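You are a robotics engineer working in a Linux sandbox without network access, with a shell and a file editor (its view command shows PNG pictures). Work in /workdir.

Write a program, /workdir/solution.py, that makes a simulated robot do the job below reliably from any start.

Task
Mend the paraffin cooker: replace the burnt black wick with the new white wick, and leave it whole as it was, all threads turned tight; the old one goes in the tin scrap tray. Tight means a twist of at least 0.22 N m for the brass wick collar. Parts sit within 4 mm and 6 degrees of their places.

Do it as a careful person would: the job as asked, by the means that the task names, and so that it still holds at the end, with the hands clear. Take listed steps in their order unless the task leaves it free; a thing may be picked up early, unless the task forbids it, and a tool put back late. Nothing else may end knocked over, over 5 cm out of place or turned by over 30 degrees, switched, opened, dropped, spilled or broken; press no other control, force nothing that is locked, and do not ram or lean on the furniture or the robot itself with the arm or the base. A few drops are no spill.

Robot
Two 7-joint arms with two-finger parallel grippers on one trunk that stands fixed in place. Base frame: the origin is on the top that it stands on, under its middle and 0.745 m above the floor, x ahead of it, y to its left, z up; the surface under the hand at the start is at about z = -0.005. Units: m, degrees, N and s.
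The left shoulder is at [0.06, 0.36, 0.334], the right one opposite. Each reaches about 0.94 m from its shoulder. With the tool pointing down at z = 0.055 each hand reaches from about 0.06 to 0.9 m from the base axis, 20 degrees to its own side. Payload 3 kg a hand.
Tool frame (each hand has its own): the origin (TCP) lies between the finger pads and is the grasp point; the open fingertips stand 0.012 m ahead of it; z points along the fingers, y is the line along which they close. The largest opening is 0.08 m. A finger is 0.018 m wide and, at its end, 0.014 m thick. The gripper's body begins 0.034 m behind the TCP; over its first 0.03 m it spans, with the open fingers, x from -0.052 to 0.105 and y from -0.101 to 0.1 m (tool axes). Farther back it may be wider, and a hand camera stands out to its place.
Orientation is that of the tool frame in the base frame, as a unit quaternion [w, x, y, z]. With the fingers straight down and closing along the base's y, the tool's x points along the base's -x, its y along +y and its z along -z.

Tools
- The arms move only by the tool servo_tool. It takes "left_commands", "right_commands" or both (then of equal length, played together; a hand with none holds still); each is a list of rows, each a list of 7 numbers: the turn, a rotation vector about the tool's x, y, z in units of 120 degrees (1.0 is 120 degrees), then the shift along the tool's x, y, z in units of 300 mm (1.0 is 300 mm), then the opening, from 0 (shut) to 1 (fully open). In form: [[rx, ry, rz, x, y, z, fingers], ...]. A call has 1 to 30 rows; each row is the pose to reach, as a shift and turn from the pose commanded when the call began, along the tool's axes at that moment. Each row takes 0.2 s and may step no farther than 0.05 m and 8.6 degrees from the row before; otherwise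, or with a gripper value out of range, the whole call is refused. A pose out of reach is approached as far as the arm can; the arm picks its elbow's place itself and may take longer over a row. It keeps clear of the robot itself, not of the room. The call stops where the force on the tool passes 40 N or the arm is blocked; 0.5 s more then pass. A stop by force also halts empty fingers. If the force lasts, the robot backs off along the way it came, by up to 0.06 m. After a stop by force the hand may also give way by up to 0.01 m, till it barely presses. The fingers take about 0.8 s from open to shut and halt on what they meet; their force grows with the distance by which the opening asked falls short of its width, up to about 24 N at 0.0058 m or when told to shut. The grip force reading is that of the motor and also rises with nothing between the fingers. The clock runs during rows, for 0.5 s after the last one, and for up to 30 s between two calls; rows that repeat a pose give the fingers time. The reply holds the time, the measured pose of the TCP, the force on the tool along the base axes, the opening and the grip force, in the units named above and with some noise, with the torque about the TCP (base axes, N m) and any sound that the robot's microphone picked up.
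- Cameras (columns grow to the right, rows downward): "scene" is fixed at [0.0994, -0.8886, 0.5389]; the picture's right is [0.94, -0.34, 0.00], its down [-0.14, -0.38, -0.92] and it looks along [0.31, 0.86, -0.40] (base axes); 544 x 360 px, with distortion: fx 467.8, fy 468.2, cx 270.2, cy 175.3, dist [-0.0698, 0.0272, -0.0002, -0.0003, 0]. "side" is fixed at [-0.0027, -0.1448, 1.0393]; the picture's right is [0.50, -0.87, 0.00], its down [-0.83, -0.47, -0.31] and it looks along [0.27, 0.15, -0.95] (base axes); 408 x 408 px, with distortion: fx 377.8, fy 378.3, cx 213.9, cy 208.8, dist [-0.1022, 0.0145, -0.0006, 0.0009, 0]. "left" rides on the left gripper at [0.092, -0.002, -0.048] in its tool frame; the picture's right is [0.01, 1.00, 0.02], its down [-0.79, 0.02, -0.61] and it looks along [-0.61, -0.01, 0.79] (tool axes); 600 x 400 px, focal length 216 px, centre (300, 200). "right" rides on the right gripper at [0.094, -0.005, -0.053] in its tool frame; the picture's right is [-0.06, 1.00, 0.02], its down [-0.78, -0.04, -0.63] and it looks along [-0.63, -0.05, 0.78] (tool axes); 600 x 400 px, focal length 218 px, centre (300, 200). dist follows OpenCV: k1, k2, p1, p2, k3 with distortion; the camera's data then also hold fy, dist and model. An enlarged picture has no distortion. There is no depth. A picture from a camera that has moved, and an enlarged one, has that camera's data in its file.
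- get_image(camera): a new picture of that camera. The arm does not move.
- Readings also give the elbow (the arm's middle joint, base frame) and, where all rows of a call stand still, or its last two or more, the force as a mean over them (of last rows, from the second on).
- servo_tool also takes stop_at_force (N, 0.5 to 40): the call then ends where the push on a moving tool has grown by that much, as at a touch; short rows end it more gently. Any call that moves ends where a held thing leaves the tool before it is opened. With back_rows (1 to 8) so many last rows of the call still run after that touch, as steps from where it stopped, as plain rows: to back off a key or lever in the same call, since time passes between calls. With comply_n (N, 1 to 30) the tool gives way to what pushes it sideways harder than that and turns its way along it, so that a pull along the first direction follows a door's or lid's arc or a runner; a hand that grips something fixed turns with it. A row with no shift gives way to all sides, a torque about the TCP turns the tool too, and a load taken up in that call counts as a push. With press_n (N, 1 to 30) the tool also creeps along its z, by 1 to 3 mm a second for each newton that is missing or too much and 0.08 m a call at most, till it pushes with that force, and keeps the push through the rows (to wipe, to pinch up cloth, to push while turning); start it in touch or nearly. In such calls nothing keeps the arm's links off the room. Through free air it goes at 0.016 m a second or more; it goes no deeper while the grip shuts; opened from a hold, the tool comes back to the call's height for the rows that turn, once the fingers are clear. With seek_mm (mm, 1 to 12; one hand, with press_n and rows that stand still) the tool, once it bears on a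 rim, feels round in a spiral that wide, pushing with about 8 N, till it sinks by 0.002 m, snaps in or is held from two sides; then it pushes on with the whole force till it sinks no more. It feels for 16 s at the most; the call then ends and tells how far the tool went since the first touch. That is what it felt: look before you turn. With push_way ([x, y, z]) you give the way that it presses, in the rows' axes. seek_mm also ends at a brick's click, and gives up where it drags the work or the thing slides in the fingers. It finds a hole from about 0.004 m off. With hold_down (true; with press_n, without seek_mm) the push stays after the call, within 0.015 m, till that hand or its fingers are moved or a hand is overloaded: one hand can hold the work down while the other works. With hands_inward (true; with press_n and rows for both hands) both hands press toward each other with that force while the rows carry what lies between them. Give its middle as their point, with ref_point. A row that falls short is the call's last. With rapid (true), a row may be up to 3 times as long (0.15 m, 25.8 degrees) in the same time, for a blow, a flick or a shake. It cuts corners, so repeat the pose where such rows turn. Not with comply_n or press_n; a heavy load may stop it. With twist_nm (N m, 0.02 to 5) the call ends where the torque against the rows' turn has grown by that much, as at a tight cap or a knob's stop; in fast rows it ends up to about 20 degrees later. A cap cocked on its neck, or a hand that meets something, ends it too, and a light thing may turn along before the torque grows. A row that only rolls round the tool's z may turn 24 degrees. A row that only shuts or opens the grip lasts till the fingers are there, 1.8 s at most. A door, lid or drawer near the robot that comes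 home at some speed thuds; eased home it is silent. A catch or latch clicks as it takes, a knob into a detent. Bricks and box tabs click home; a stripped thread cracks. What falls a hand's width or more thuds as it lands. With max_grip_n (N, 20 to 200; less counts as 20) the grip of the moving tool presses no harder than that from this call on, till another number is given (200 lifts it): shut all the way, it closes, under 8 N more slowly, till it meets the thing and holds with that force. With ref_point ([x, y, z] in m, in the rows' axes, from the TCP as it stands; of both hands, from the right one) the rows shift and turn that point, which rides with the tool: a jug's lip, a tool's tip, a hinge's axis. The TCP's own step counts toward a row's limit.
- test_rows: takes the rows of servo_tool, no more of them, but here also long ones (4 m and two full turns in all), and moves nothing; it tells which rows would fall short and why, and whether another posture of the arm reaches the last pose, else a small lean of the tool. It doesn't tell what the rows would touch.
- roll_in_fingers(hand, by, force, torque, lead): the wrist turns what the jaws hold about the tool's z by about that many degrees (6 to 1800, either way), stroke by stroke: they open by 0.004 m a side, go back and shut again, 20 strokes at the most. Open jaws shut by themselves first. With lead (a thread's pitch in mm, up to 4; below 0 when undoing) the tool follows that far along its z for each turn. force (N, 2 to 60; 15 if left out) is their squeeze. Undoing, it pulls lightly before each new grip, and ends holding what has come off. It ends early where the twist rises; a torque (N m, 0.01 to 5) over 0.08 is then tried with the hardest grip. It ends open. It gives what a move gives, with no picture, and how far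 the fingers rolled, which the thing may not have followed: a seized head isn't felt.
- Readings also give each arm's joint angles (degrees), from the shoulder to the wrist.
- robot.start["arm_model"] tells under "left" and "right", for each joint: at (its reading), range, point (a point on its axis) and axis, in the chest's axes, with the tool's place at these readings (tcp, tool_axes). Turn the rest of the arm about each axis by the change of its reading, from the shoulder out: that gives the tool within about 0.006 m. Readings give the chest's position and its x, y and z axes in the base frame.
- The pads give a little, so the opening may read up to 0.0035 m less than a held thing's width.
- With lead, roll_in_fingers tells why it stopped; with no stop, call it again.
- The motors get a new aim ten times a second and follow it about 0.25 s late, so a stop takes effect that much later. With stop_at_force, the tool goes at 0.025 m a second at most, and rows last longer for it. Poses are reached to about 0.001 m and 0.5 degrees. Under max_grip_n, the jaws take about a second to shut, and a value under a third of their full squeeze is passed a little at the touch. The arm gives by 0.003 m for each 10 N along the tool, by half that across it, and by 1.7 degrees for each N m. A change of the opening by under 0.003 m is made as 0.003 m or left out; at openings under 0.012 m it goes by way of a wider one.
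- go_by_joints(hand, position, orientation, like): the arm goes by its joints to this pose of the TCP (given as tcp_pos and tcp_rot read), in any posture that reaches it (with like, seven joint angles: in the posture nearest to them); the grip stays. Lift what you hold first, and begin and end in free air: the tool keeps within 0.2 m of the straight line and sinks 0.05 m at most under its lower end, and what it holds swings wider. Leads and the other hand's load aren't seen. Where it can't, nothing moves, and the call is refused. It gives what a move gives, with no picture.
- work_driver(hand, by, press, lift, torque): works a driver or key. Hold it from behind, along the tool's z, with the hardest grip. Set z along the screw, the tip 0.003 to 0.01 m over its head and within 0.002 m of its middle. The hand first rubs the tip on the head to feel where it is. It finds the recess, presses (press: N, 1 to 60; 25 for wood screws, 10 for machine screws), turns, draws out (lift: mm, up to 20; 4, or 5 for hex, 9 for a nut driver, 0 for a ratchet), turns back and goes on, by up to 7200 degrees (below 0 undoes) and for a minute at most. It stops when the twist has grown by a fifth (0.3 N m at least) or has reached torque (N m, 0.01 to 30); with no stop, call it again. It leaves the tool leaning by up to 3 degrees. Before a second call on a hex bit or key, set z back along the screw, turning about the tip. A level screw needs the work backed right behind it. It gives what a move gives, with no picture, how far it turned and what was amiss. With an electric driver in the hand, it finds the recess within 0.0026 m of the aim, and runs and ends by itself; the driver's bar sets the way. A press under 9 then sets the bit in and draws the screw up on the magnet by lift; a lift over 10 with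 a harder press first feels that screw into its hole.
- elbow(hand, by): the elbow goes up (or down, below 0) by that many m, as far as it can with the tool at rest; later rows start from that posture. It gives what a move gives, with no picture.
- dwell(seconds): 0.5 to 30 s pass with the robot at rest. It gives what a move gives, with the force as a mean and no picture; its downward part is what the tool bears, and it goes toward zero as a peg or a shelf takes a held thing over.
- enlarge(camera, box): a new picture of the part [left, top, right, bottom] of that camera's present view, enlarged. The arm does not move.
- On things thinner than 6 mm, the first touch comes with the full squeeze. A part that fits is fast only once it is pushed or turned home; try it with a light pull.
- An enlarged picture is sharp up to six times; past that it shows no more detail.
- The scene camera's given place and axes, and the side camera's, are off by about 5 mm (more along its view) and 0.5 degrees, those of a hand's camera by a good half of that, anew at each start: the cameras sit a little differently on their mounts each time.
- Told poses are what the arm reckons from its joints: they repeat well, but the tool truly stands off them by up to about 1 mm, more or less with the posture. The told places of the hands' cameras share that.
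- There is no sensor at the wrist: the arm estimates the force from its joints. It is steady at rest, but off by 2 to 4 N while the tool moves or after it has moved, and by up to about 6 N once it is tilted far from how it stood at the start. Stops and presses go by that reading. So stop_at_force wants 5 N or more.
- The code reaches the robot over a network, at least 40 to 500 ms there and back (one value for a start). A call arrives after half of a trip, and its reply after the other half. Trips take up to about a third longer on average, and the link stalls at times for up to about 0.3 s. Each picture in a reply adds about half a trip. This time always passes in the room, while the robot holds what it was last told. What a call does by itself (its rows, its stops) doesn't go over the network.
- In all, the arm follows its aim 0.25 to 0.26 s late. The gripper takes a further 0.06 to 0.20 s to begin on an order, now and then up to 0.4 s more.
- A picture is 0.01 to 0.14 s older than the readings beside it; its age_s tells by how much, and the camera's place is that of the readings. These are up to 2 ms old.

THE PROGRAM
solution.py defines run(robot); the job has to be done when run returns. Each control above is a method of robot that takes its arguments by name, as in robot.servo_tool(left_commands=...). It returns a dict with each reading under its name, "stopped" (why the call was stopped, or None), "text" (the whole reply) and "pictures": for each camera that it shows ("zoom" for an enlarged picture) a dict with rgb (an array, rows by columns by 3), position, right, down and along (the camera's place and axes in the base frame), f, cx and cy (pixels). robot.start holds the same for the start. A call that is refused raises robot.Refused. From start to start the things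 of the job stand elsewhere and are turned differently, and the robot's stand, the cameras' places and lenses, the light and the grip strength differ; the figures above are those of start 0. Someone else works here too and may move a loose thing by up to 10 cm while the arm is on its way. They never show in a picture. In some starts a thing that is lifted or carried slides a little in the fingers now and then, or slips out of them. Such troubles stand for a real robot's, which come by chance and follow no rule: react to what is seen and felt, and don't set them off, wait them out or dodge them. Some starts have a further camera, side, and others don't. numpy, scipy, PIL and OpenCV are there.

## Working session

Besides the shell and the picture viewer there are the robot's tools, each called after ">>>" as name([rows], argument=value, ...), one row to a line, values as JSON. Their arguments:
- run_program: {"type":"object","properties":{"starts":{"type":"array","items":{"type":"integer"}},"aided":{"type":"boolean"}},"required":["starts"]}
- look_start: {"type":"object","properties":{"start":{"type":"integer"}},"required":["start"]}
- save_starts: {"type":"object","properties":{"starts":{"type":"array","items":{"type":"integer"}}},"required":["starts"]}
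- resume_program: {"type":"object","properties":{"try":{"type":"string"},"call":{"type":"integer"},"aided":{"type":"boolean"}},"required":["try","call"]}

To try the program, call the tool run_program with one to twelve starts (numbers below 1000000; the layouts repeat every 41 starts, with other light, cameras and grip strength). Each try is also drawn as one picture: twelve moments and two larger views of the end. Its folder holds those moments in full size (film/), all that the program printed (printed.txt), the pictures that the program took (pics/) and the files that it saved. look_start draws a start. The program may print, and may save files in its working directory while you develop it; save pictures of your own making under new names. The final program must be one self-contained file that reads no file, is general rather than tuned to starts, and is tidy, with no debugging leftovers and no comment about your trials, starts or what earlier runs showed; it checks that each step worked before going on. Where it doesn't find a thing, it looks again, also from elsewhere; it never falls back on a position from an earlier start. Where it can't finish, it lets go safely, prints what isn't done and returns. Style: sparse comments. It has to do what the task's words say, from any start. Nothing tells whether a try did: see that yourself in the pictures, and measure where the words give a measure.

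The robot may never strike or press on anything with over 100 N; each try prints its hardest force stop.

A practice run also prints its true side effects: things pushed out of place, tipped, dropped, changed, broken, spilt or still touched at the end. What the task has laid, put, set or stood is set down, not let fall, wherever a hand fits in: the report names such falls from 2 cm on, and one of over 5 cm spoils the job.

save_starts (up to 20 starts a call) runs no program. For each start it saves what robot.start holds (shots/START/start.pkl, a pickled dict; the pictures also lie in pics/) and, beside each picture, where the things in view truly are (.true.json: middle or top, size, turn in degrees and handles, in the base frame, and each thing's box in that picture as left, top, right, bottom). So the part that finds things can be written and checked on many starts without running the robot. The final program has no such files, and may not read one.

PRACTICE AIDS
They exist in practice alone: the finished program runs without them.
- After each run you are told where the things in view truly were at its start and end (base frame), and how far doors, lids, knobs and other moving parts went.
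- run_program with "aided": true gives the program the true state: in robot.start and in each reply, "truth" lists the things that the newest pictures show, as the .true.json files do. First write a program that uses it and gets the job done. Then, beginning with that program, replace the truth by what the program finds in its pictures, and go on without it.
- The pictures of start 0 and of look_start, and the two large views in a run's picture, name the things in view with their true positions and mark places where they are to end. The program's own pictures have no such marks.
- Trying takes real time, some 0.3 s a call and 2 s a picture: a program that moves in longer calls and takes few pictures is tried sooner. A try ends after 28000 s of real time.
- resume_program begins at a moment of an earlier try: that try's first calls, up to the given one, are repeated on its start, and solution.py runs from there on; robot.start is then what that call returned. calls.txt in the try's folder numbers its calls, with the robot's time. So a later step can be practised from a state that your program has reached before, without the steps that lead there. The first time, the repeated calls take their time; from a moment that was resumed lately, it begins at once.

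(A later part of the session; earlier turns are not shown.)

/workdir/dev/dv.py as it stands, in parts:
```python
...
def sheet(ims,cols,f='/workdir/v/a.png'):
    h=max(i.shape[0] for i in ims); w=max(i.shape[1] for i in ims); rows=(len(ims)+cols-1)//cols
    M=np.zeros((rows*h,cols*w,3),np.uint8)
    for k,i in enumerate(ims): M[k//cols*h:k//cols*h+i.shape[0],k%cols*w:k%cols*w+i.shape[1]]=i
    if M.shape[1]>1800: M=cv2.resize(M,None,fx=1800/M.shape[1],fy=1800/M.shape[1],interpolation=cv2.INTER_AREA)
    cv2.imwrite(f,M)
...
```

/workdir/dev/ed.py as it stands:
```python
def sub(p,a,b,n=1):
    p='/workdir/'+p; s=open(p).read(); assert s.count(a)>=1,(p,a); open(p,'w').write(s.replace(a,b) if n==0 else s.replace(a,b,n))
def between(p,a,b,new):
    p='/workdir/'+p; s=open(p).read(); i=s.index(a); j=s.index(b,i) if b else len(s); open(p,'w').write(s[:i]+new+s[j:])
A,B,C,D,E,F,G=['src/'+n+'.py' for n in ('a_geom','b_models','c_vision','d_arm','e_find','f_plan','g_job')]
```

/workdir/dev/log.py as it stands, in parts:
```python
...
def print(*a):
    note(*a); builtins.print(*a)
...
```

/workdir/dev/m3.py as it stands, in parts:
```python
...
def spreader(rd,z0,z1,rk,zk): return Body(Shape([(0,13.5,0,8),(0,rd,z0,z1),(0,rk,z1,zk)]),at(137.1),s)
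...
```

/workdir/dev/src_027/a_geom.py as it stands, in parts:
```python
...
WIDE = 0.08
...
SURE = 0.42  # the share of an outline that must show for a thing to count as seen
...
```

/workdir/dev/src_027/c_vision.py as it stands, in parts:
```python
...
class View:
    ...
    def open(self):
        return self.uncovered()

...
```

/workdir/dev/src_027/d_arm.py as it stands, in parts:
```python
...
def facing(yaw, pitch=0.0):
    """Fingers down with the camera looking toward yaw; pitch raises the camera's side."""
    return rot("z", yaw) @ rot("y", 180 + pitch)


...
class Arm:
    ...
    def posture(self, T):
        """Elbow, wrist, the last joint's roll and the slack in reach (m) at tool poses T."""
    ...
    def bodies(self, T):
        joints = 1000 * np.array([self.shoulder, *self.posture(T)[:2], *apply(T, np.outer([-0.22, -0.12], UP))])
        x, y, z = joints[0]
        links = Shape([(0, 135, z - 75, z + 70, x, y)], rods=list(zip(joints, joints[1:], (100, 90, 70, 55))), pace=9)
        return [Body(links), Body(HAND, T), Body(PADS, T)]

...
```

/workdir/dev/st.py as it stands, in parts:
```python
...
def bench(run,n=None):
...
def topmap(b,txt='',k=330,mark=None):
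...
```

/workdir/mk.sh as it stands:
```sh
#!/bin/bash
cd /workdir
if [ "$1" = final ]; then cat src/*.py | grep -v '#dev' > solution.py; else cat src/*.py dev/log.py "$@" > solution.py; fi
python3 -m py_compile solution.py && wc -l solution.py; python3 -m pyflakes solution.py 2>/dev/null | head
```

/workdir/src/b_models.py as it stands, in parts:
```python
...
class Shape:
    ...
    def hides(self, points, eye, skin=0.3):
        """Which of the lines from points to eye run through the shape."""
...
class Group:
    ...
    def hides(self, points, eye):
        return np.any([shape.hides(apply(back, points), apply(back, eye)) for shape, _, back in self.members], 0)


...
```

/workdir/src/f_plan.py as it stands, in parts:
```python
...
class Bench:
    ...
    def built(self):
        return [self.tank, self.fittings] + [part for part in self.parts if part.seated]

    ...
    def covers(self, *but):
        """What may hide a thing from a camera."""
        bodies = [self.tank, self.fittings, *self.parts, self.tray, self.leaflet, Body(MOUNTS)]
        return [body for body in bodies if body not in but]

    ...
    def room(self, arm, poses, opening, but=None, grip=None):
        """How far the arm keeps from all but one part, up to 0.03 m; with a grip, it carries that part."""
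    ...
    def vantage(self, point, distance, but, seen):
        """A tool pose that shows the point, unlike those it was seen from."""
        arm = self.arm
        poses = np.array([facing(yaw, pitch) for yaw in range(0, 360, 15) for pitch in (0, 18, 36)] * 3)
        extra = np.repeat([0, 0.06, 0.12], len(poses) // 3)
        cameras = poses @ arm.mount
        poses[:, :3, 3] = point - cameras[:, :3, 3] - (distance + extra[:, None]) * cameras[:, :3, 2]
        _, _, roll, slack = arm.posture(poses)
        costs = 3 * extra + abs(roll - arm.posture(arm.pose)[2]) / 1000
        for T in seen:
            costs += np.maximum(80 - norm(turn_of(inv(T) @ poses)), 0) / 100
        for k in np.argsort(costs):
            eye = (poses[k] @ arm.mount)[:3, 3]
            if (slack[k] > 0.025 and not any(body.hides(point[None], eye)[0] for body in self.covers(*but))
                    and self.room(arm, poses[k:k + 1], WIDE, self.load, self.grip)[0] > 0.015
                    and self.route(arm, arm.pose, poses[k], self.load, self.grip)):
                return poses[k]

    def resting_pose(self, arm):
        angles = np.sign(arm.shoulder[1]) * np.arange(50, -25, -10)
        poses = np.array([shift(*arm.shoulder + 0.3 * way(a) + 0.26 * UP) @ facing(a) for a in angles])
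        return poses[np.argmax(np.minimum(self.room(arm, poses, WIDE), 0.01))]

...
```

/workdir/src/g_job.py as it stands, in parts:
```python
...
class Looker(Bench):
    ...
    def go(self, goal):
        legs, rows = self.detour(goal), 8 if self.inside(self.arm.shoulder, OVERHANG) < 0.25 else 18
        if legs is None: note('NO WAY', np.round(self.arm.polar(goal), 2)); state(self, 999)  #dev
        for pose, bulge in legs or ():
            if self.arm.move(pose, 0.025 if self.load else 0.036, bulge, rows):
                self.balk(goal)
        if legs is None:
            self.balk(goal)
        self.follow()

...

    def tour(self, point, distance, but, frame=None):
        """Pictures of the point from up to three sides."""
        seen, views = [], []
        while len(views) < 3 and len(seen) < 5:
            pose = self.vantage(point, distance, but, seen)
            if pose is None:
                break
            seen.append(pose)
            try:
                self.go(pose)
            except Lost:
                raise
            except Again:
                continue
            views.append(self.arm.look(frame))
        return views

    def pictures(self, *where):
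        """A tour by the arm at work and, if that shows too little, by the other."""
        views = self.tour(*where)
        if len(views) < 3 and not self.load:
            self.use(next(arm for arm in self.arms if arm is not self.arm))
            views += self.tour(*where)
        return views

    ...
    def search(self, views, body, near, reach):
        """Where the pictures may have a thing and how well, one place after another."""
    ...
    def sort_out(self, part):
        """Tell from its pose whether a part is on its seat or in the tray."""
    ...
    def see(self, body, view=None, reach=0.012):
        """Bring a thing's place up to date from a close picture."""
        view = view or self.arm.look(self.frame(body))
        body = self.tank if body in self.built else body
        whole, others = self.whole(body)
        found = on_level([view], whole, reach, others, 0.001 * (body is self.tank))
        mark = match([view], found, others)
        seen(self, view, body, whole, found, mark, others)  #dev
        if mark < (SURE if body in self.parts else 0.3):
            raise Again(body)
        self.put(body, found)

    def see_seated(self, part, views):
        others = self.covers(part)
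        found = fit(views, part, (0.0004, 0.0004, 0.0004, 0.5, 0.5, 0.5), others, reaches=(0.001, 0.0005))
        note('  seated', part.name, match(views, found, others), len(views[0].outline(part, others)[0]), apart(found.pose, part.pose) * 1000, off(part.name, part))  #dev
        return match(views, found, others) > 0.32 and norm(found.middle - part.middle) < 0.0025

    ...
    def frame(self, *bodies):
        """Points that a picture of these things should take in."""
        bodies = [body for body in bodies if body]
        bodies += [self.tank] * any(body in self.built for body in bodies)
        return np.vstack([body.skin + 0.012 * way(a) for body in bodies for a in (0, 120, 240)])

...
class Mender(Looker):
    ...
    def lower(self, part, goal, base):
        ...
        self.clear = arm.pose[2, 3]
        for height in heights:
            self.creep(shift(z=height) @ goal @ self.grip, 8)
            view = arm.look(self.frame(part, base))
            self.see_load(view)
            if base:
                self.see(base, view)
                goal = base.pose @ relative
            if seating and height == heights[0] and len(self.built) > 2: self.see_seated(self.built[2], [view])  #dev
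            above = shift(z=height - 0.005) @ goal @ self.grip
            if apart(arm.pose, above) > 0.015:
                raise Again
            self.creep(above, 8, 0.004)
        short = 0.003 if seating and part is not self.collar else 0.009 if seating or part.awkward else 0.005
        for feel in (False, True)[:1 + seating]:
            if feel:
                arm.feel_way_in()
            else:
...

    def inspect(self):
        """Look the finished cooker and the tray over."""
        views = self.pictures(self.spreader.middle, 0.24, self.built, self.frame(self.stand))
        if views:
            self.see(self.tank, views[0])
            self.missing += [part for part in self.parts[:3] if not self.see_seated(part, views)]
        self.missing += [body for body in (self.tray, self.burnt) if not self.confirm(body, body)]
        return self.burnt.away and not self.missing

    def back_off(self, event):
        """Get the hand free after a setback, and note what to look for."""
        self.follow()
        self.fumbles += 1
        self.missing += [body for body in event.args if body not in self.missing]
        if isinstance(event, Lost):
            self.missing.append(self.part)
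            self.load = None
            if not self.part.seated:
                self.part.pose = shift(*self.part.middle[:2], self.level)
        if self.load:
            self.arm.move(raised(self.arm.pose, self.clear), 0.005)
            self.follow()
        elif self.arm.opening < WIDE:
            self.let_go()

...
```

```bash
cd /workdir && grep -n -B14 -A12 'down inner sleeve.*FELT' runs/028_start20/log.txt | cut -c1-210; grep -B8 -A3 'down new wick.*FELT' runs/028_start20/log.txt | cut -c1-170; grep 'seated collar' runs/028_*/log.txt; grep -B3 -A3 'leant' runs/028_start19/log.txt | cut -c1-260
```

```text
632-  seated collar 0.84 122 0.19 err [0.5 0.4] z 0.8 tilt 0
633-    1112.0 r n 4 [ 321.8 -188.8  174.1] yaw -44.2 lean -0.2 20.7 F [0.6 0.2 1.1] tz -0.01 w 35.6 27 el 0.00 sl 0.03 stop_at_force=8
634-    1114.3 r n 9 [ 322.  -189.2  146. ] yaw -44.2 lean -0.2 20.7 F [ 0.4 -0.9  0. ] tz 0.04 w 35.6 26 el 0.00 sl 0.03 stop_at_force=8
635-  held v101 m 0.74 slip [ 0.2 -0.2  0. ] [-0.   0.1 -0. ] err [ 0.  -0.8] z 0.8 tilt 0
636-  see v101 tank m 0.82 moved [-0.1  0.2] -0.02 err [0.3 0.6] z 0.1 yaw 0.0 tilt 0 tankyaw -119 rel 163 cz [0.051, 0.071]
637-    1116.3 r n 4 [ 322.  -188.9  140.4] yaw -43.8 lean 0.0 20.5 F [-0.5 -0.4  0.3] tz -0.06 w 35.6 28 el 0.00 sl 0.03 stop_at_force=8
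638-      ! stopped in row 6 (right hand): the force on the tool changed by as much as was asked
639-    1118.0 r n 9 [ 322.6 -188.6  135.7] yaw -43.8 lean 0.1 20.4 F [ 0.2 -1.   0.3] tz -0.13 w 35.6 28 el 0.00 sl 0.03 stop_at_force=7
640-  held v102 m 0.69 slip [-0.1  0.  -0.3] [-0.  0. -0.] err [ 0.8 -0.4] z 0.7 tilt 0
641-down inner sleeve [ 0.453 -0.073  6.967] 0.11 
642-      ! the right tool went since the first touch: [-0.002, -0.0087, -0.0001]
643-    1130.0 r n 4 [ 320.2 -197.6  128. ] yaw -40.8 lean -0.0 20.4 F [ 5.8 -0.3  0. ] tz 0.01 w 35.6 27 el 0.00 sl 0.03 press_n=7 seek_mm=3
644-    1130.8 r n 1 [ 320.2 -197.6  128. ] yaw -40.9 lean -0.1 20.5 F [ 5.8 -0.3 -0.1] tz 0.01 w 35.6 27 el 0.00 sl 0.03 
645-  held v103 m 0.72 slip [0.3 0.3 0.1] [-0.   0.5 -0. ] err [ 0.6 -0.1] z -0.0 tilt 1
646:down inner sleeve [-1.865 -8.456 -0.698] 0.53 FELT
647-    1132.6 r n 1 [ 320.2 -197.6  127.8] yaw -40.8 lean -0.2 20.4 F [ 1.6 -1.4  0.9] tz -0.02 w 51.7 0 el 0.00 sl 0.03 
648-    1134.5 r n 7 [ 319.4 -198.1  187.5] yaw -40.9 lean 0.2 20.7 F [-0.4 -0.5  0.3] tz -0.34 w 51.7 0 el 0.00 sl 0.04 
649-    1135.7 r n 1 [ 319.5 -198.   187.5] yaw -41.0 lean 0.2 20.9 F [-0.4 -0.5  0.3] tz -0.34 w 79.8 0 el 0.00 sl 0.04 
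650-  see v104 tank m 0.76 moved [-1.4 -7.2] -0.43 err [-0.1  0.4] z 0.0 yaw 0.6 tilt 0 tankyaw -120 rel 163 cz [0.051, 0.071]
651-  seated inner sleeve 0.75 245 0.93 err [0.9 0.4] z 0.7 tilt 0
652-== outer sleeve tank left 14 [ 0.321 -0.197]  0 -> 0 129
653-    1141.6 r n19 [ 251.8 -589.5  594.4] yaw -49.8 lean -0.0 0.3 F [-0.6 -0.4  0.5] tz -0.21 w 79.8 0 el 0.15 sl 0.11 
654-      ! right hand out of reach, approached as far as the arm can: row 1
655-    1148.2 l n17 [345.3 425.1 105.2] yaw 30.0 lean -0.1 14.0 F [-0.7 -1.4 -0.9] tz 0.08 w 80.1 0 el 0.00 sl 0.03 
656-  see v105 outer sleeve m 0.79 moved [-0.2 -0.2] 0.0 err [-0.5 -0.1] z -0.2 tilt 0
657-    1149.6 l n 1 [345.2 425.2 105.3] yaw 30.0 lean -0.1 14.0 F [-0.7 -1.4 -1. ] tz 0.09 w 68.1 0 el 0.00 sl 0.03 
658-    1151.2 l n 5 [344.  424.7  95.1] yaw 30.0 lean -0.1 14.0 F [-0.8 -1.2 -0.3] tz 0.13 w 68.1 0 el 0.00 sl 0.03 stop_at_force=9
      ! stopped in row 18 (right hand): the force on the tool changed by as much as was asked
     731.6 r n21 [ 327.4 -191.7   89.5] yaw 23.0 lean -0.0 7.1 F [-0.1  1.2  1.1] tz -0.06 w 38.5 27 el 0.00 sl 0.03 stop_at_force=7
  held v68 m 0.72 slip [0.1 0.  0. ] [ 0.  -0.1  0. ] err [ 0.6 -0.2] z 1.1 tilt 1
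down new wick [-0.043  0.152  9.09 ] 0.23 
      ! the right tool went since the first touch: [0.0004, 0.0003, -0.0005] | stopped in row 4 (right hand): it sank and bears again, or is held from two sides
     736.7 r n 4 [ 328.1 -191.6   80.3] yaw 23.0 lean -0.2 7.2 F [1.5 0.8 1. ] tz -0.12 w 38.2 27 el 0.00 sl 0.03 press_n=7 seek_mm=3
     737.5 r n 1 [ 328.1 -191.5   80.3] yaw 23.0 lean -0.2 7.2 F [1.3 0.8 1.4] tz -0.11 w 38.2 27 el 0.00 sl 0.03 
  held v69 m 0.71 slip [ 0.3  0.1 -0.3] [-0.   0.2  0. ] err [1.1 0. ] z 0.2 tilt 0
down new wick [0.342 0.397 0.235] 0.18 FELT
     738.8 r n 1 [ 328.1 -191.5   80.2] yaw 23.0 lean -0.2 7.2 F [1.4 0.9 1.5] tz -0.11 w 52.3 0 el 0.00 sl 0.03 
     740.6 r n 6 [ 328.1 -192.   132.5] yaw 23.0 lean -0.2 7.2 F [-0.1 -0.2  1. ] tz -0.24 w 52.3 0 el 0.01 sl 0.03 
     741.8 r n 1 [ 328.1 -192.   132.5] yaw 23.0 lean -0.2 7.2 F [-0.3 -0.2  1. ] tz -0.25 w 80.1 0 el 0.01 sl 0.03 
runs/028_start11/log.txt:  seated collar 0.0 0 0.0 err [ 0.3 -1.5] z -0.2 tilt 0
runs/028_start16/log.txt:  seated collar 0.64 27 0.08 err [-0.7  1.1] z -0.7 tilt 0
runs/028_start18/log.txt:  seated collar 0.85 126 0.16 err [-1.   0.1] z 0.7 tilt 0
runs/028_start19/log.txt:  seated collar 0.87 118 0.13 err [-0.5  0.3] z 0.7 tilt 0
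runs/028_start20/log.txt:  seated collar 0.84 122 0.19 err [0.5 0.4] z 0.8 tilt 0
runs/028_start22/log.txt:  seated collar 0.87 129 0.15 err [-0.2  0.5] z -1.0 tilt 0
runs/028_start36/log.txt:  seated collar 0.75 126 0.06 err [0.7 0.1] z 0.0 tilt 0
    1386.8 l n13 [228.4 283.6 272.7] yaw 15.0 lean 0.2 36.0 F [-0.6  2.7  1. ] tz 0.05 w 79.9 0 el 0.08 sl 0.04 
      ! left hand out of reach, approached as far as the arm can: row 1
    1392.5 l n15 [286.4 284.3 283.7] yaw -75.3 lean 0.4 18.1 F [-1.2  1.4 -0.7] tz -0.09 w 79.9 0 el 0.04 sl 0.03 
      ! the left forearm leant on something, up to 50 N | hardest press of base, trunk or arm so far: 50 N | stopped in row 13 (left hand): the arm was blocked (forearm on something outside)
    1397.0 l n15 [334.3 294.7 292.8] yaw -147.4 lean -0.2 3.4 F [0.9 1.3 0.2] tz -0.02 w 79.9 0 el 0.17 sl 0.02 
      ! hardest press of base, trunk or arm so far: 50 N
    1398.7 l n 6 [317.9 289.8 289.8] yaw -123.6 lean 0.1 8.3 F [1.5 1.7 0. ] tz -0.03 w 79.9 0 el 0.11 sl 0.01 
```

```bash
cd /workdir && python3 - <<'E'
import glob,re,numpy as np
for f in sorted(glob.glob('runs/02[578]_*/log.txt')):
    s=open(f).read(); e=re.search(r'^cooker.*',s,re.M)[0]; e=[round(float(x),2) for x in re.findall(r'\(([\d.]+)\)',e)]
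    el=[float(x) for x in re.findall(r' l n.* el ([\d.]+)',s)]; er=[float(x) for x in re.findall(r' r n.* el ([\d.]+)',s)]
    print(f[5:-8],e,sorted(el)[-3:],sorted(er)[-3:],s.count('leant'),s.count('REFUSED'),len(re.findall(r'confirm [a-z ]+\[(\d+(, \d+)?)?\] m',s)))
E
grep -E 'confirm' runs/028_start19/log.txt | head -2 | cut -c1-100; cd dev; export OMP_NUM_THREADS=1; cat > u7.py <<'E'
from st import *
b=bench('028_start19',123); b.tray.pose=bench('028_start19',101).tray.pose
sheet([topmap(b,'19',mark=b.tray)],1)
point=b.tray.middle; distance=0.13+1.3*b.tray.radius
for arm in b.arms:
    for o in b.arms: o.idle=o.bodies(b.resting_pose(o))
    poses = np.array([facing(yaw, pitch) for yaw in range(0, 360, 15) for pitch in (0, 18, 36)] * 3)
    extra = np.repeat([0, 0.06, 0.12], len(poses) // 3)
    cameras = poses @ arm.mount
    poses[:, :3, 3] = point - cameras[:, :3, 3] - (distance + extra[:, None]) * cameras[:, :3, 2]
    sl=arm.posture(poses)[3]>0.025; rm=b.room(arm,poses,WIDE)>0.015
    hid=np.array([not any(x.hides(point[None],(T@arm.mount)[:3,3])[0] for x in b.covers(b.tray)) for T in poses])
    print(arm.side,sl.sum(),(sl&rm).sum(),(sl&rm&hid).sum())
E
python3 u7.py
```

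```text
025_start10 [0.88, 0.78, 0.42] [0.18, 0.19, 0.19] [0.09, 0.1, 0.1] 0 0 0
025_start11 [0.87, 0.61, 0.41] [0.15, 0.15, 0.15] [0.09, 0.13, 0.15] 0 1 0
025_start14 [0.72, 0.76, 0.57] [0.17, 0.18, 0.18] [0.12, 0.12, 0.16] 0 0 0
025_start16 [0.63, 0.61, 0.66] [0.17, 0.17, 0.21] [0.12, 0.12, 0.15] 0 0 3
025_start21 [0.41, 0.75, 0.87] [0.11, 0.15, 0.17] [0.18, 0.19, 0.19] 0 1 0
025_start22 [0.7, 0.73, 0.59] [0.18, 0.19, 0.19] [0.13, 0.19, 0.21] 2 0 8
025_start23 [0.81, 0.63, 0.47] [0.18, 0.19, 0.19] [0.06, 0.07, 0.13] 0 0 0
025_start36 [0.67, 0.74, 0.61] [0.18, 0.18, 0.18] [0.13, 0.13, 0.13] 0 7 0
027_start13 [0.76, 0.79, 0.52] [0.02, 0.03, 0.11] [0.08, 0.09, 0.14] 0 0 0
027_start17 [0.85, 0.68, 0.44] [0.15, 0.16, 0.16] [0.13, 0.16, 0.17] 0 0 0
027_start18 [0.69, 0.73, 0.6] [0.18, 0.19, 0.19] [0.11, 0.11, 0.13] 0 0 0
027_start19 [0.76, 0.68, 0.52] [0.15, 0.15, 0.15] [0.14, 0.18, 0.21] 0 0 0
027_start20 [0.74, 0.78, 0.55] [0.17, 0.18, 0.18] [0.06, 0.11, 0.14] 0 0 0
027_start24 [0.74, 0.64, 0.55] [0.18, 0.18, 0.18] [0.1, 0.11, 0.14] 0 0 0
028_start11 [0.87, 0.61, 0.41] [0.17, 0.19, 0.19] [0.14, 0.15, 0.16] 0 0 0
028_start16 [0.63, 0.61, 0.66] [0.17, 0.19, 0.19] [0.12, 0.14, 0.17] 0 0 0
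028_start18 [0.69, 0.73, 0.6] [0.19, 0.19, 0.19] [0.11, 0.12, 0.13] 0 0 0
028_start19 [0.76, 0.68, 0.52] [0.17, 0.17, 0.17] [0.11, 0.14, 0.15] 1 1 2
028_start20 [0.74, 0.78, 0.55] [0.17, 0.18, 0.18] [0.14, 0.15, 0.16] 0 0 0
028_start22 [0.7, 0.73, 0.59] [0.18, 0.18, 0.18] [0.09, 0.11, 0.15] 0 0 0
028_start36 [0.67, 0.74, 0.62] [0.18, 0.18, 0.18] [0.08, 0.09, 0.14] 0 0 0
  confirm tray [13, 14, 15] m 0.98 [185. 264.   3.] tilt 0 scale 0.98 err [-0.4  1.8] z 0.3 yaw 0.3 
  confirm new wick [16, 17, 18] m 0.89 [223. 103.   6.] tilt 0 scale 0.97 err [-0.3  0.9] z 0.6 tiltTraceback (most recent call last):
  File "/workdir/dev/u7.py", line 2, in <module>
    b=bench('028_start19',123); b.tray.pose=bench('028_start19',101).tray.pose
  File "/workdir/dev/st.py", line 10, in bench
    d=load(sorted(glob.glob('/workdir/runs/%s/s*.pkl'%run))[-1] if n is None else '/workdir/runs/%s/s%03d.pkl'%(run,n))
  File "/workdir/dev/dv.py", line 4, in load
    def load(f): return pickle.load(open(f,'rb'))
                                    ~~~~^^^^^^^^
FileNotFoundError: [Errno 2] No such file or directory: '/workdir/runs/028_start19/s123.pkl'
```

```bash
cd /workdir && grep -B1 -E ' l n.* el 0.1[2-9]' runs/028_start11/log.txt | grep -E ' [lr] n' | sed 's/ F .* el / el /' | cut -c1-110 | head -20; cd dev; export OMP_NUM_THREADS=1; sed -i "s/b=bench('028_start19',123)/b=bench('028_start19')/" u7.py; python3 u7.py
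```

```text
     475.4 l n 1 [ 190.7 -155.3   61.1] yaw -220.6 lean -0.0 0.3 el 0.02 sl 0.05 
     481.2 l n26 [ 189.8 -154.9   61.8] yaw -20.8 lean -0.0 0.0 el 0.14 sl 0.05 
     482.2 l n 1 [ 190.4 -155.5   61.7] yaw -20.8 lean -0.0 0.0 el 0.14 sl 0.05 
     495.4 l n 1 [ 190.  -155.1   61. ] yaw -220.6 lean 0.1 -0.0 el 0.05 sl 0.05 
     501.9 l n26 [ 190.1 -155.1   61.8] yaw -20.8 lean 0.1 -0.4 el 0.16 sl 0.05 
     503.7 l n 1 [ 190.5 -155.2   62.6] yaw -20.8 lean 0.1 -0.4 el 0.16 sl 0.05 
     505.9 l n 8 [ 190.4 -154.8  161.3] yaw -20.8 lean 0.1 -0.4 el 0.13 sl 0.05 
     517.4 l n 1 [ 190.5 -155.6   62.5] yaw -220.6 lean 0.0 -0.3 el 0.06 sl 0.05 
     523.2 l n26 [ 189.7 -154.9   63.2] yaw -20.4 lean 0.0 0.1 el 0.15 sl 0.05 
     524.7 l n 1 [ 189.8 -154.9   63.2] yaw -20.1 lean 0.1 0.1 el 0.16 sl 0.05 
     526.9 l n 8 [ 190.4 -155.6  162.4] yaw -20.7 lean 0.0 0.1 el 0.13 sl 0.05 
     538.0 l n 1 [ 190.6 -155.1   63.2] yaw -220.9 lean -0.0 -0.1 el 0.06 sl 0.05 
     543.8 l n26 [ 190.  -154.7   64.1] yaw -20.6 lean 0.0 0.2 el 0.15 sl 0.05 
     545.3 l n 1 [ 190.1 -154.8   64.1] yaw -20.4 lean 0.0 0.2 el 0.15 sl 0.05 
     547.5 l n 8 [ 190.2 -154.9  163.4] yaw -20.7 lean -0.2 0.0 el 0.13 sl 0.05 
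     560.1 l n 1 [ 190.5 -155.2   63.9] yaw -220.9 lean -0.1 0.1 el 0.06 sl 0.05 
     565.9 l n26 [ 190.  -155.1   64.6] yaw -20.6 lean -0.2 0.2 el 0.16 sl 0.05 
     566.9 l n 1 [ 190.6 -154.9   65. ] yaw -20.4 lean -0.3 0.2 el 0.16 sl 0.05 
     569.1 l n 8 [ 190.8 -155.1  163.7] yaw -20.4 lean -0.3 0.2 el 0.13 sl 0.05 
     819.4 l n 1 [ 190.3 -155.2   63.3] yaw -20.9 lean -0.2 -0.1 el 0.05 sl 0.05 Traceback (most recent call last):
  File "/workdir/dev/u7.py", line 2, in <module>
    b=bench('028_start19'); b.tray.pose=bench('028_start19',101).tray.pose
                                        ~~~~~^^^^^^^^^^^^^^^^^^^
  File "/workdir/dev/st.py", line 10, in bench
    d=load(sorted(glob.glob('/workdir/runs/%s/s*.pkl'%run))[-1] if n is None else '/workdir/runs/%s/s%03d.pkl'%(run,n))
  File "/workdir/dev/dv.py", line 4, in load
    def load(f): return pickle.load(open(f,'rb'))
                                    ~~~~^^^^^^^^
FileNotFoundError: [Errno 2] No such file or directory: '/workdir/runs/028_start19/s101.pkl'
```

```bash
cd /workdir/dev; export OMP_NUM_THREADS=1; sed -i "s/,101)/,103)/" u7.py; python3 u7.py
```

```text
left 16 16 0
right 134 4 0
```

View /workdir/v/a.png

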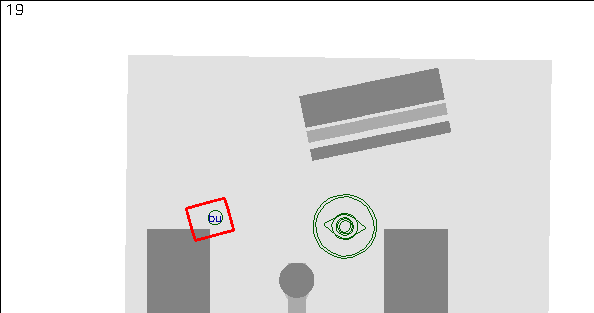

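```bash
cd /workdir; for f in runs/02[2578]_*/log.txt; do echo -n "${f:5:-8} $(grep '^  seated flame' $f | awk '{printf "%s/%s ", $4,$5}'); "; done | fold -w 200; echo; f=$(grep -l 'seated flame spreader 0.[34]' runs/02[578]_*/log.txt); for x in $f; do echo $x; grep -B1 'seated flame spreader 0.[34]' $x | cut -c1-60; done
```

```text
022_start0 0.76/194 0.56/134 0.52/185 ; 022_start10 ; 022_start15 0.71/195 0.49/108 0.59/183 ; 022_start6 0.76/195 0.53/157 0.68/183 ; 022_start7 0.69/194 0.63/138 0.68/183 ; 022_start9 0.85/194 0.57/
81 0.66/184 ; 025_start10 0.75/194 0.51/160 0.63/184 ; 025_start11 ; 025_start14 0.82/192 0.38/86 0.6/182 ; 025_start16 ; 025_start21 0.77/195 0.74/163 0.6/190 ; 025_start22 ; 025_start23 0.76/195 0.6
8/134 0.63/182 ; 025_start36 0.8/195 0.55/123 0.65/184 ; 027_start13 ; 027_start17 0.8/193 0.57/169 0.59/187 ; 027_start18 ; 027_start19 ; 027_start20 ; 027_start24 0.79/194 0.7/181 0.71/181 ; 028_sta
rt11 0.75/192 0.6/168 0.57/182 ; 028_start16 0.73/194 0.51/107 0.59/184 ; 028_start18 0.83/195 0.68/177 0.65/185 ; 028_start19 0.77/193 0.54/111 0.62/186 ; 028_start20 0.79/193 0.69/158 0.59/187 ; 028
_start22 0.7/194 0.65/142 0.69/179 ; 028_start36 0.84/195 0.4/123 0.64/176 ; 
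runs/025_start14/log.txt
  see v107 tank m 0.66 moved [ 0.6 -0.1] 0.35 err [-0.2 -0.7
  seated flame spreader 0.38 86 0.14 err [ 0.8 -0.7] z 0.4 t
runs/028_start36/log.txt
  see v103 tank m 0.65 moved [-0.3  0.1] 0.24 err [0.6 1. ] 
  seated flame spreader 0.4 123 0.1 err [0.6 0. ] z 0.6 tilt
```

```bash
cd /workdir/dev && export OMP_NUM_THREADS=1 && cat > e3.py <<'E'
from ed import *
sub(G,"OVERHANG) < 0.25 else 18","OVERHANG) < 0.36 else 18")
sub(G,"            if seating and height == heights[0] and len(self.built) > 2: self.see_seated(self.built[2], [view])  #dev\n","")
sub(F,"""        for k in np.argsort(costs):
            eye = (poses[k] @ arm.mount)[:3, 3]
            if (slack[k] > 0.025 and not any(body.hides(point[None], eye)[0] for body in self.covers(*but))
                    and self.room(""","""        costs += np.any([body.hides((poses @ arm.mount)[:, :3, 3], point) for body in self.covers(*but)], 0)
        for k in np.argsort(costs):
            if (slack[k] > 0.025 and self.room(""")
sub(G,'''    def tour(self, point, distance, but, frame=None):
        """Pictures of the point from up to three sides."""
        seen, views = [], []
        while len(views) < 3 and len(seen) < 5:''','''    def tour(self, count, point, distance, but, frame=None):
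        """Pictures of the point from so many sides."""
        seen, views = [], []
        while len(views) < count and len(seen) < 5:''')
sub(G,'''    def pictures(self, *where):''','''    def pictures(self, *where, count=3):''')
sub(G,'''        views = self.tour(*where)
        if len(views) < 3 and not self.load:''','''        views = self.tour(count, *where)
        if len(views) < count and not self.load:''')
sub(G,"views += self.tour(*where)","views += self.tour(count - len(views), *where)")
between(G,"    def inspect(","    def back_off(",'''    def inspect(self):
        """Look the finished cooker and the tray over."""
        views = self.pictures(self.spreader.middle, 0.24, self.built, self.frame(self.stand), count=2)
        if views:
            self.see(self.tank, views[0])
            self.missing += [part for part in self.parts[:3] if not self.see_seated(part, views)]
        for view in self.pictures(self.burnt.middle, 0.2, [self.burnt], self.frame(self.tray), count=1):
            self.see(self.tray, view)
            self.see(self.burnt, view)
            self.sort_out(self.burnt)
        return self.burnt.away and not self.missing

''')
sub(G,"if mark < (SURE if body in self.parts else 0.3):","if mark < (SURE if body in self.parts and not body.away else 0.3):")
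E
python3 e3.py; cd ..; ./mk.sh
```

```text
1997 solution.py
```

>>> run_program(starts=[24,25,26,28,29,30,31,32], aided=true)

```text
start 24: the program crashed; ended at 18 s after 11 calls; force stops 0; side effects: none; picture: runs/029_start24/film.png
truly, at the start (base frame, m): green paraffin cooker tank middle [0.208, -0.176, 0.035], turned -69.0 degrees; new white wick middle [0.192, 0.125, 0.006], turned -112.0 degrees; flanged outer sleeve middle [0.208, -0.176, 0.097], turned -69.0 degrees; orange burner casing middle [0.208, -0.176, 0.098], turned -69.0 degrees; flame spreader middle [0.208, -0.176, 0.139], turned -69.0 degrees; black pot stand middle [0.208, -0.176, 0.105], turned -69.0 degrees; brass wick collar middle [0.208, -0.176, 0.052], turned -69.0 degrees; tin scrap tray top [0.287, 0.231, -0.006], turned -99.0 degrees; paraffin cooker leaflet middle [0.524, -0.079, 0.127], turned -99.0 degrees
truly, at the end (base frame, m): green paraffin cooker tank middle [0.208, -0.176, 0.035], turned -69.0 degrees; new white wick middle [0.192, 0.125, 0.006], turned -112.0 degrees; flanged outer sleeve middle [0.208, -0.176, 0.097], turned -69.0 degrees; orange burner casing middle [0.208, -0.176, 0.098], turned -69.0 degrees; flame spreader middle [0.208, -0.176, 0.139], turned -69.0 degrees; black pot stand middle [0.208, -0.176, 0.105], turned -69.0 degrees; brass wick collar middle [0.208, -0.176, 0.052], turned -69.0 degrees; tin scrap tray top [0.287, 0.231, -0.006], turned -99.0 degrees; paraffin cooker leaflet middle [0.524, -0.079, 0.127], turned -99.0 degrees
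Traceback (most recent call last):
  File "solution.py", line 1914, in run
    mender.persist(step, most)
    ~~~~~~~~~~~~~~^^^^^^^^^^^^
  File "solution.py", line 1901, in persist
    if step():
       ~~~~^^
  File "solution.py", line 1876, in work
    self.survey()
    ~~~~~~~~~~~^^
  File "solution.py", line 1467, in survey
    close += self.tour(self.stand.middle, 0.26, self.built)
             ~~~~~~~~~^^^^^^^^^^^^^^^^^^^^^^^^^^^^^^^^^^^^^
TypeError: Looker.tour() missing 1 required positional argument: 'but'

start 25: the program crashed; ended at 19 s after 12 calls; force stops 0; side effects: none; picture: runs/029_start25/film.png
truly, at the start (base frame, m): green paraffin cooker tank middle [0.253, -0.113, 0.04], turned -120.0 degrees; new white wick middle [0.282, 0.192, 0.009], turned -68.0 degrees; flanged outer sleeve middle [0.253, -0.113, 0.105], turned -120.0 degrees; orange burner casing middle [0.253, -0.113, 0.106], turned -120.0 degrees; flame spreader middle [0.253, -0.113, 0.149], turned -120.0 degrees; black pot stand middle [0.253, -0.113, 0.114], turned -120.0 degrees; brass wick collar middle [0.253, -0.113, 0.058], turned -120.0 degrees; tin scrap tray top [0.156, 0.158, -0.004], turned -26.0 degrees; paraffin cooker leaflet middle [0.555, -0.001, 0.124], turned -92.0 degrees
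truly, at the end (base frame, m): green paraffin cooker tank middle [0.253, -0.113, 0.04], turned -120.0 degrees; new white wick middle [0.282, 0.192, 0.009], turned -68.0 degrees; flanged outer sleeve middle [0.253, -0.113, 0.105], turned -120.0 degrees; orange burner casing middle [0.253, -0.113, 0.106], turned -120.0 degrees; flame spreader middle [0.253, -0.113, 0.149], turned -120.0 degrees; black pot stand middle [0.253, -0.113, 0.114], turned -120.0 degrees; brass wick collar middle [0.253, -0.113, 0.058], turned -120.0 degrees; tin scrap tray top [0.156, 0.158, -0.004], turned -26.0 degrees; paraffin cooker leaflet middle [0.555, -0.001, 0.124], turned -92.0 degrees
Traceback (most recent call last):
  File "solution.py", line 1914, in run
    mender.persist(step, most)
    ~~~~~~~~~~~~~~^^^^^^^^^^^^
  File "solution.py", line 1901, in persist
    if step():
       ~~~~^^
  File "solution.py", line 1876, in work
    self.survey()
    ~~~~~~~~~~~^^
  File "solution.py", line 1467, in survey
    close += self.tour(self.stand.middle, 0.26, self.built)
             ~~~~~~~~~^^^^^^^^^^^^^^^^^^^^^^^^^^^^^^^^^^^^^
TypeError: Looker.tour() missing 1 required positional argument: 'but'

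start 26: the program crashed; ended at 19 s after 11 calls; force stops 0; side effects: none; picture: runs/029_start26/film.png
truly, at the start (base frame, m): green paraffin cooker tank middle [0.202, -0.154, 0.042], turned -98.0 degrees; new white wick middle [0.18, 0.042, 0.012], turned -67.0 degrees; flanged outer sleeve middle [0.202, -0.154, 0.104], turned -98.0 degrees; orange burner casing middle [0.202, -0.154, 0.105], turned -98.0 degrees; flame spreader middle [0.202, -0.154, 0.147], turned -98.0 degrees; black pot stand middle [0.202, -0.154, 0.113], turned -98.0 degrees; brass wick collar middle [0.202, -0.154, 0.059], turned -98.0 degrees; tin scrap tray top [0.235, 0.163, 0.001], turned 11.0 degrees; paraffin cooker leaflet middle [0.567, -0.027, 0.122], turned -73.0 degrees
truly, at the end (base frame, m): green paraffin cooker tank middle [0.202, -0.154, 0.042], turned -98.0 degrees; new white wick middle [0.18, 0.042, 0.012], turned -67.0 degrees; flanged outer sleeve middle [0.202, -0.154, 0.104], turned -98.0 degrees; orange burner casing middle [0.202, -0.154, 0.105], turned -98.0 degrees; flame spreader middle [0.202, -0.154, 0.147], turned -98.0 degrees; black pot stand middle [0.202, -0.154, 0.113], turned -98.0 degrees; brass wick collar middle [0.202, -0.154, 0.059], turned -98.0 degrees; tin scrap tray top [0.235, 0.163, 0.001], turned 11.0 degrees; paraffin cooker leaflet middle [0.567, -0.027, 0.122], turned -73.0 degrees
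Traceback (most recent call last):
  File "solution.py", line 1914, in run
    mender.persist(step, most)
    ~~~~~~~~~~~~~~^^^^^^^^^^^^
  File "solution.py", line 1901, in persist
    if step():
       ~~~~^^
  File "solution.py", line 1876, in work
    self.survey()
    ~~~~~~~~~~~^^
  File "solution.py", line 1467, in survey
    close += self.tour(self.stand.middle, 0.26, self.built)
             ~~~~~~~~~^^^^^^^^^^^^^^^^^^^^^^^^^^^^^^^^^^^^^
TypeError: Looker.tour() missing 1 required positional argument: 'but'

start 28: the program crashed; ended at 19 s after 11 calls; force stops 0; side effects: none; picture: runs/029_start28/film.png
truly, at the start (base frame, m): green paraffin cooker tank middle [0.268, -0.196, 0.043], turned -131.0 degrees; new white wick middle [0.366, 0.102, 0.014], turned -21.0 degrees; flanged outer sleeve middle [0.268, -0.196, 0.104], turned -131.0 degrees; orange burner casing middle [0.268, -0.196, 0.105], turned -131.0 degrees; flame spreader middle [0.268, -0.196, 0.146], turned -131.0 degrees; black pot stand middle [0.268, -0.196, 0.112], turned -131.0 degrees; brass wick collar middle [0.268, -0.196, 0.059], turned -131.0 degrees; tin scrap tray top [0.25, 0.2, 0.002], turned -116.0 degrees; paraffin cooker leaflet middle [0.602, -0.144, 0.137], turned -97.0 degrees
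truly, at the end (base frame, m): green paraffin cooker tank middle [0.268, -0.196, 0.043], turned -131.0 degrees; new white wick middle [0.366, 0.102, 0.014], turned -21.0 degrees; flanged outer sleeve middle [0.268, -0.196, 0.104], turned -131.0 degrees; orange burner casing middle [0.268, -0.196, 0.105], turned -131.0 degrees; flame spreader middle [0.268, -0.196, 0.146], turned -131.0 degrees; black pot stand middle [0.268, -0.196, 0.112], turned -131.0 degrees; brass wick collar middle [0.268, -0.196, 0.059], turned -131.0 degrees; tin scrap tray top [0.25, 0.2, 0.002], turned -116.0 degrees
Traceback (most recent call last):
  File "solution.py", line 1914, in run
    mender.persist(step, most)
    ~~~~~~~~~~~~~~^^^^^^^^^^^^
  File "solution.py", line 1901, in persist
    if step():
       ~~~~^^
  File "solution.py", line 1876, in work
    self.survey()
    ~~~~~~~~~~~^^
  File "solution.py", line 1467, in survey
    close += self.tour(self.stand.middle, 0.26, self.built)
             ~~~~~~~~~^^^^^^^^^^^^^^^^^^^^^^^^^^^^^^^^^^^^^
TypeError: Looker.tour() missing 1 required positional argument: 'but'

start 29: the program crashed; ended at 23 s after 12 calls; force stops 0; side effects: none; picture: runs/029_start29/film.png
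truly, at the start (base frame, m): green paraffin cooker tank middle [0.346, -0.136, 0.043], turned -100.0 degrees; new white wick middle [0.182, -0.019, 0.013], turned -86.0 degrees; flanged outer sleeve middle [0.346, -0.136, 0.106], turned -100.0 degrees; orange burner casing middle [0.346, -0.136, 0.107], turned -100.0 degrees; flame spreader middle [0.346, -0.136, 0.149], turned -100.0 degrees; black pot stand middle [0.346, -0.136, 0.115], turned -100.0 degrees; brass wick collar middle [0.346, -0.136, 0.06], turned -100.0 degrees; tin scrap tray top [0.163, 0.189, 0.001], turned 36.0 degrees; paraffin cooker leaflet middle [0.583, -0.168, 0.135], turned -95.0 degrees
truly, at the end (base frame, m): green paraffin cooker tank middle [0.346, -0.136, 0.043], turned -100.0 degrees; new white wick middle [0.182, -0.019, 0.013], turned -86.0 degrees; flanged outer sleeve middle [0.346, -0.136, 0.106], turned -100.0 degrees; orange burner casing middle [0.346, -0.136, 0.107], turned -100.0 degrees; flame spreader middle [0.346, -0.136, 0.149], turned -100.0 degrees; black pot stand middle [0.346, -0.136, 0.115], turned -100.0 degrees; brass wick collar middle [0.346, -0.136, 0.06], turned -100.0 degrees; tin scrap tray top [0.163, 0.189, 0.001], turned 36.0 degrees
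Traceback (most recent call last):
  File "solution.py", line 1914, in run
    mender.persist(step, most)
    ~~~~~~~~~~~~~~^^^^^^^^^^^^
  File "solution.py", line 1901, in persist
    if step():
       ~~~~^^
  File "solution.py", line 1876, in work
    self.survey()
    ~~~~~~~~~~~^^
  File "solution.py", line 1467, in survey
    close += self.tour(self.stand.middle, 0.26, self.built)
             ~~~~~~~~~^^^^^^^^^^^^^^^^^^^^^^^^^^^^^^^^^^^^^
TypeError: Looker.tour() missing 1 required positional argument: 'but'

start 30: the program crashed; ended at 22 s after 12 calls; force stops 0; side effects: none; picture: runs/029_start30/film.png
truly, at the start (base frame, m): green paraffin cooker tank middle [0.235, -0.14, 0.04], turned -87.0 degrees; new white wick middle [0.216, 0.049, 0.008], turned 158.0 degrees; flanged outer sleeve middle [0.235, -0.14, 0.108], turned -87.0 degrees; orange burner casing middle [0.235, -0.14, 0.109], turned -87.0 degrees; flame spreader middle [0.235, -0.14, 0.155], turned -87.0 degrees; black pot stand middle [0.235, -0.14, 0.118], turned -87.0 degrees; brass wick collar middle [0.235, -0.14, 0.059], turned -87.0 degrees; tin scrap tray top [0.272, 0.171, -0.005], turned -175.0 degrees; paraffin cooker leaflet middle [0.544, -0.057, 0.12], turned -80.0 degrees
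truly, at the end (base frame, m): green paraffin cooker tank middle [0.235, -0.14, 0.04], turned -87.0 degrees; new white wick middle [0.216, 0.049, 0.008], turned 158.0 degrees; flanged outer sleeve middle [0.235, -0.14, 0.108], turned -87.0 degrees; orange burner casing middle [0.235, -0.14, 0.109], turned -87.0 degrees; flame spreader middle [0.235, -0.14, 0.155], turned -87.0 degrees; black pot stand middle [0.235, -0.14, 0.118], turned -87.0 degrees; brass wick collar middle [0.235, -0.14, 0.059], turned -87.0 degrees; tin scrap tray top [0.272, 0.171, -0.005], turned -175.0 degrees; paraffin cooker leaflet middle [0.544, -0.057, 0.12], turned -80.0 degrees
Traceback (most recent call last):
  File "solution.py", line 1914, in run
    mender.persist(step, most)
    ~~~~~~~~~~~~~~^^^^^^^^^^^^
  File "solution.py", line 1901, in persist
    if step():
       ~~~~^^
  File "solution.py", line 1876, in work
    self.survey()
    ~~~~~~~~~~~^^
  File "solution.py", line 1467, in survey
    close += self.tour(self.stand.middle, 0.26, self.built)
             ~~~~~~~~~^^^^^^^^^^^^^^^^^^^^^^^^^^^^^^^^^^^^^
TypeError: Looker.tour() missing 1 required positional argument: 'but'

start 31: the program crashed; ended at 21 s after 11 calls; force stops 0; side effects: none; picture: runs/029_start31/film.png
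truly, at the start (base frame, m): green paraffin cooker tank middle [0.331, -0.178, 0.046], turned -97.0 degrees; new white wick middle [0.235, 0.03, 0.015], turned -63.0 degrees; flanged outer sleeve middle [0.331, -0.178, 0.11], turned -97.0 degrees; orange burner casing middle [0.331, -0.178, 0.111], turned -97.0 degrees; flame spreader middle [0.331, -0.178, 0.154], turned -97.0 degrees; black pot stand middle [0.331, -0.178, 0.119], turned -97.0 degrees; brass wick collar middle [0.331, -0.178, 0.063], turned -97.0 degrees; tin scrap tray top [0.366, 0.185, 0.003], turned -27.0 degrees; paraffin cooker leaflet middle [0.66, 0.002, 0.142], turned -80.0 degrees
truly, at the end (base frame, m): green paraffin cooker tank middle [0.331, -0.178, 0.046], turned -97.0 degrees; new white wick middle [0.235, 0.03, 0.015], turned -63.0 degrees; flanged outer sleeve middle [0.331, -0.178, 0.11], turned -97.0 degrees; orange burner casing middle [0.331, -0.178, 0.111], turned -97.0 degrees; flame spreader middle [0.331, -0.178, 0.154], turned -97.0 degrees; black pot stand middle [0.331, -0.178, 0.119], turned -97.0 degrees; brass wick collar middle [0.331, -0.178, 0.063], turned -97.0 degrees; tin scrap tray top [0.366, 0.185, 0.003], turned -27.0 degrees
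Traceback (most recent call last):
  File "solution.py", line 1914, in run
    mender.persist(step, most)
    ~~~~~~~~~~~~~~^^^^^^^^^^^^
  File "solution.py", line 1901, in persist
    if step():
       ~~~~^^
  File "solution.py", line 1876, in work
    self.survey()
    ~~~~~~~~~~~^^
  File "solution.py", line 1467, in survey
    close += self.tour(self.stand.middle, 0.26, self.built)
             ~~~~~~~~~^^^^^^^^^^^^^^^^^^^^^^^^^^^^^^^^^^^^^
TypeError: Looker.tour() missing 1 required positional argument: 'but'

start 32: the program crashed; ended at 20 s after 11 calls; force stops 0; side effects: none; picture: runs/029_start32/film.png
truly, at the start (base frame, m): green paraffin cooker tank middle [0.255, -0.135, 0.04], turned -90.0 degrees; new white wick middle [0.218, 0.196, 0.008], turned 148.0 degrees; flanged outer sleeve middle [0.255, -0.135, 0.107], turned -90.0 degrees; orange burner casing middle [0.255, -0.135, 0.108], turned -90.0 degrees; flame spreader middle [0.255, -0.135, 0.153], turned -90.0 degrees; black pot stand middle [0.255, -0.135, 0.116], turned -90.0 degrees; brass wick collar middle [0.255, -0.135, 0.058], turned -90.0 degrees; tin scrap tray top [0.381, 0.103, -0.004], turned 149.0 degrees; paraffin cooker leaflet middle [0.559, -0.216, 0.115], turned -96.0 degrees; tin scrap tray middle [0.381, 0.103, 0.004], turned 149.0 degrees
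truly, at the end (base frame, m): green paraffin cooker tank middle [0.255, -0.135, 0.04], turned -90.0 degrees; new white wick middle [0.218, 0.196, 0.008], turned 148.0 degrees; flanged outer sleeve middle [0.255, -0.135, 0.107], turned -90.0 degrees; orange burner casing middle [0.255, -0.135, 0.108], turned -90.0 degrees; flame spreader middle [0.255, -0.135, 0.153], turned -90.0 degrees; black pot stand middle [0.255, -0.135, 0.116], turned -90.0 degrees; brass wick collar middle [0.255, -0.135, 0.058], turned -90.0 degrees; tin scrap tray top [0.381, 0.103, -0.004], turned 149.0 degrees
Traceback (most recent call last):
  File "solution.py", line 1914, in run
    mender.persist(step, most)
    ~~~~~~~~~~~~~~^^^^^^^^^^^^
  File "solution.py", line 1901, in persist
    if step():
       ~~~~^^
  File "solution.py", line 1876, in work
    self.survey()
    ~~~~~~~~~~~^^
  File "solution.py", line 1467, in survey
    close += self.tour(self.stand.middle, 0.26, self.built)
             ~~~~~~~~~^^^^^^^^^^^^^^^^^^^^^^^^^^^^^^^^^^^^^
TypeError: Looker.tour() missing 1 required positional argument: 'but'
```

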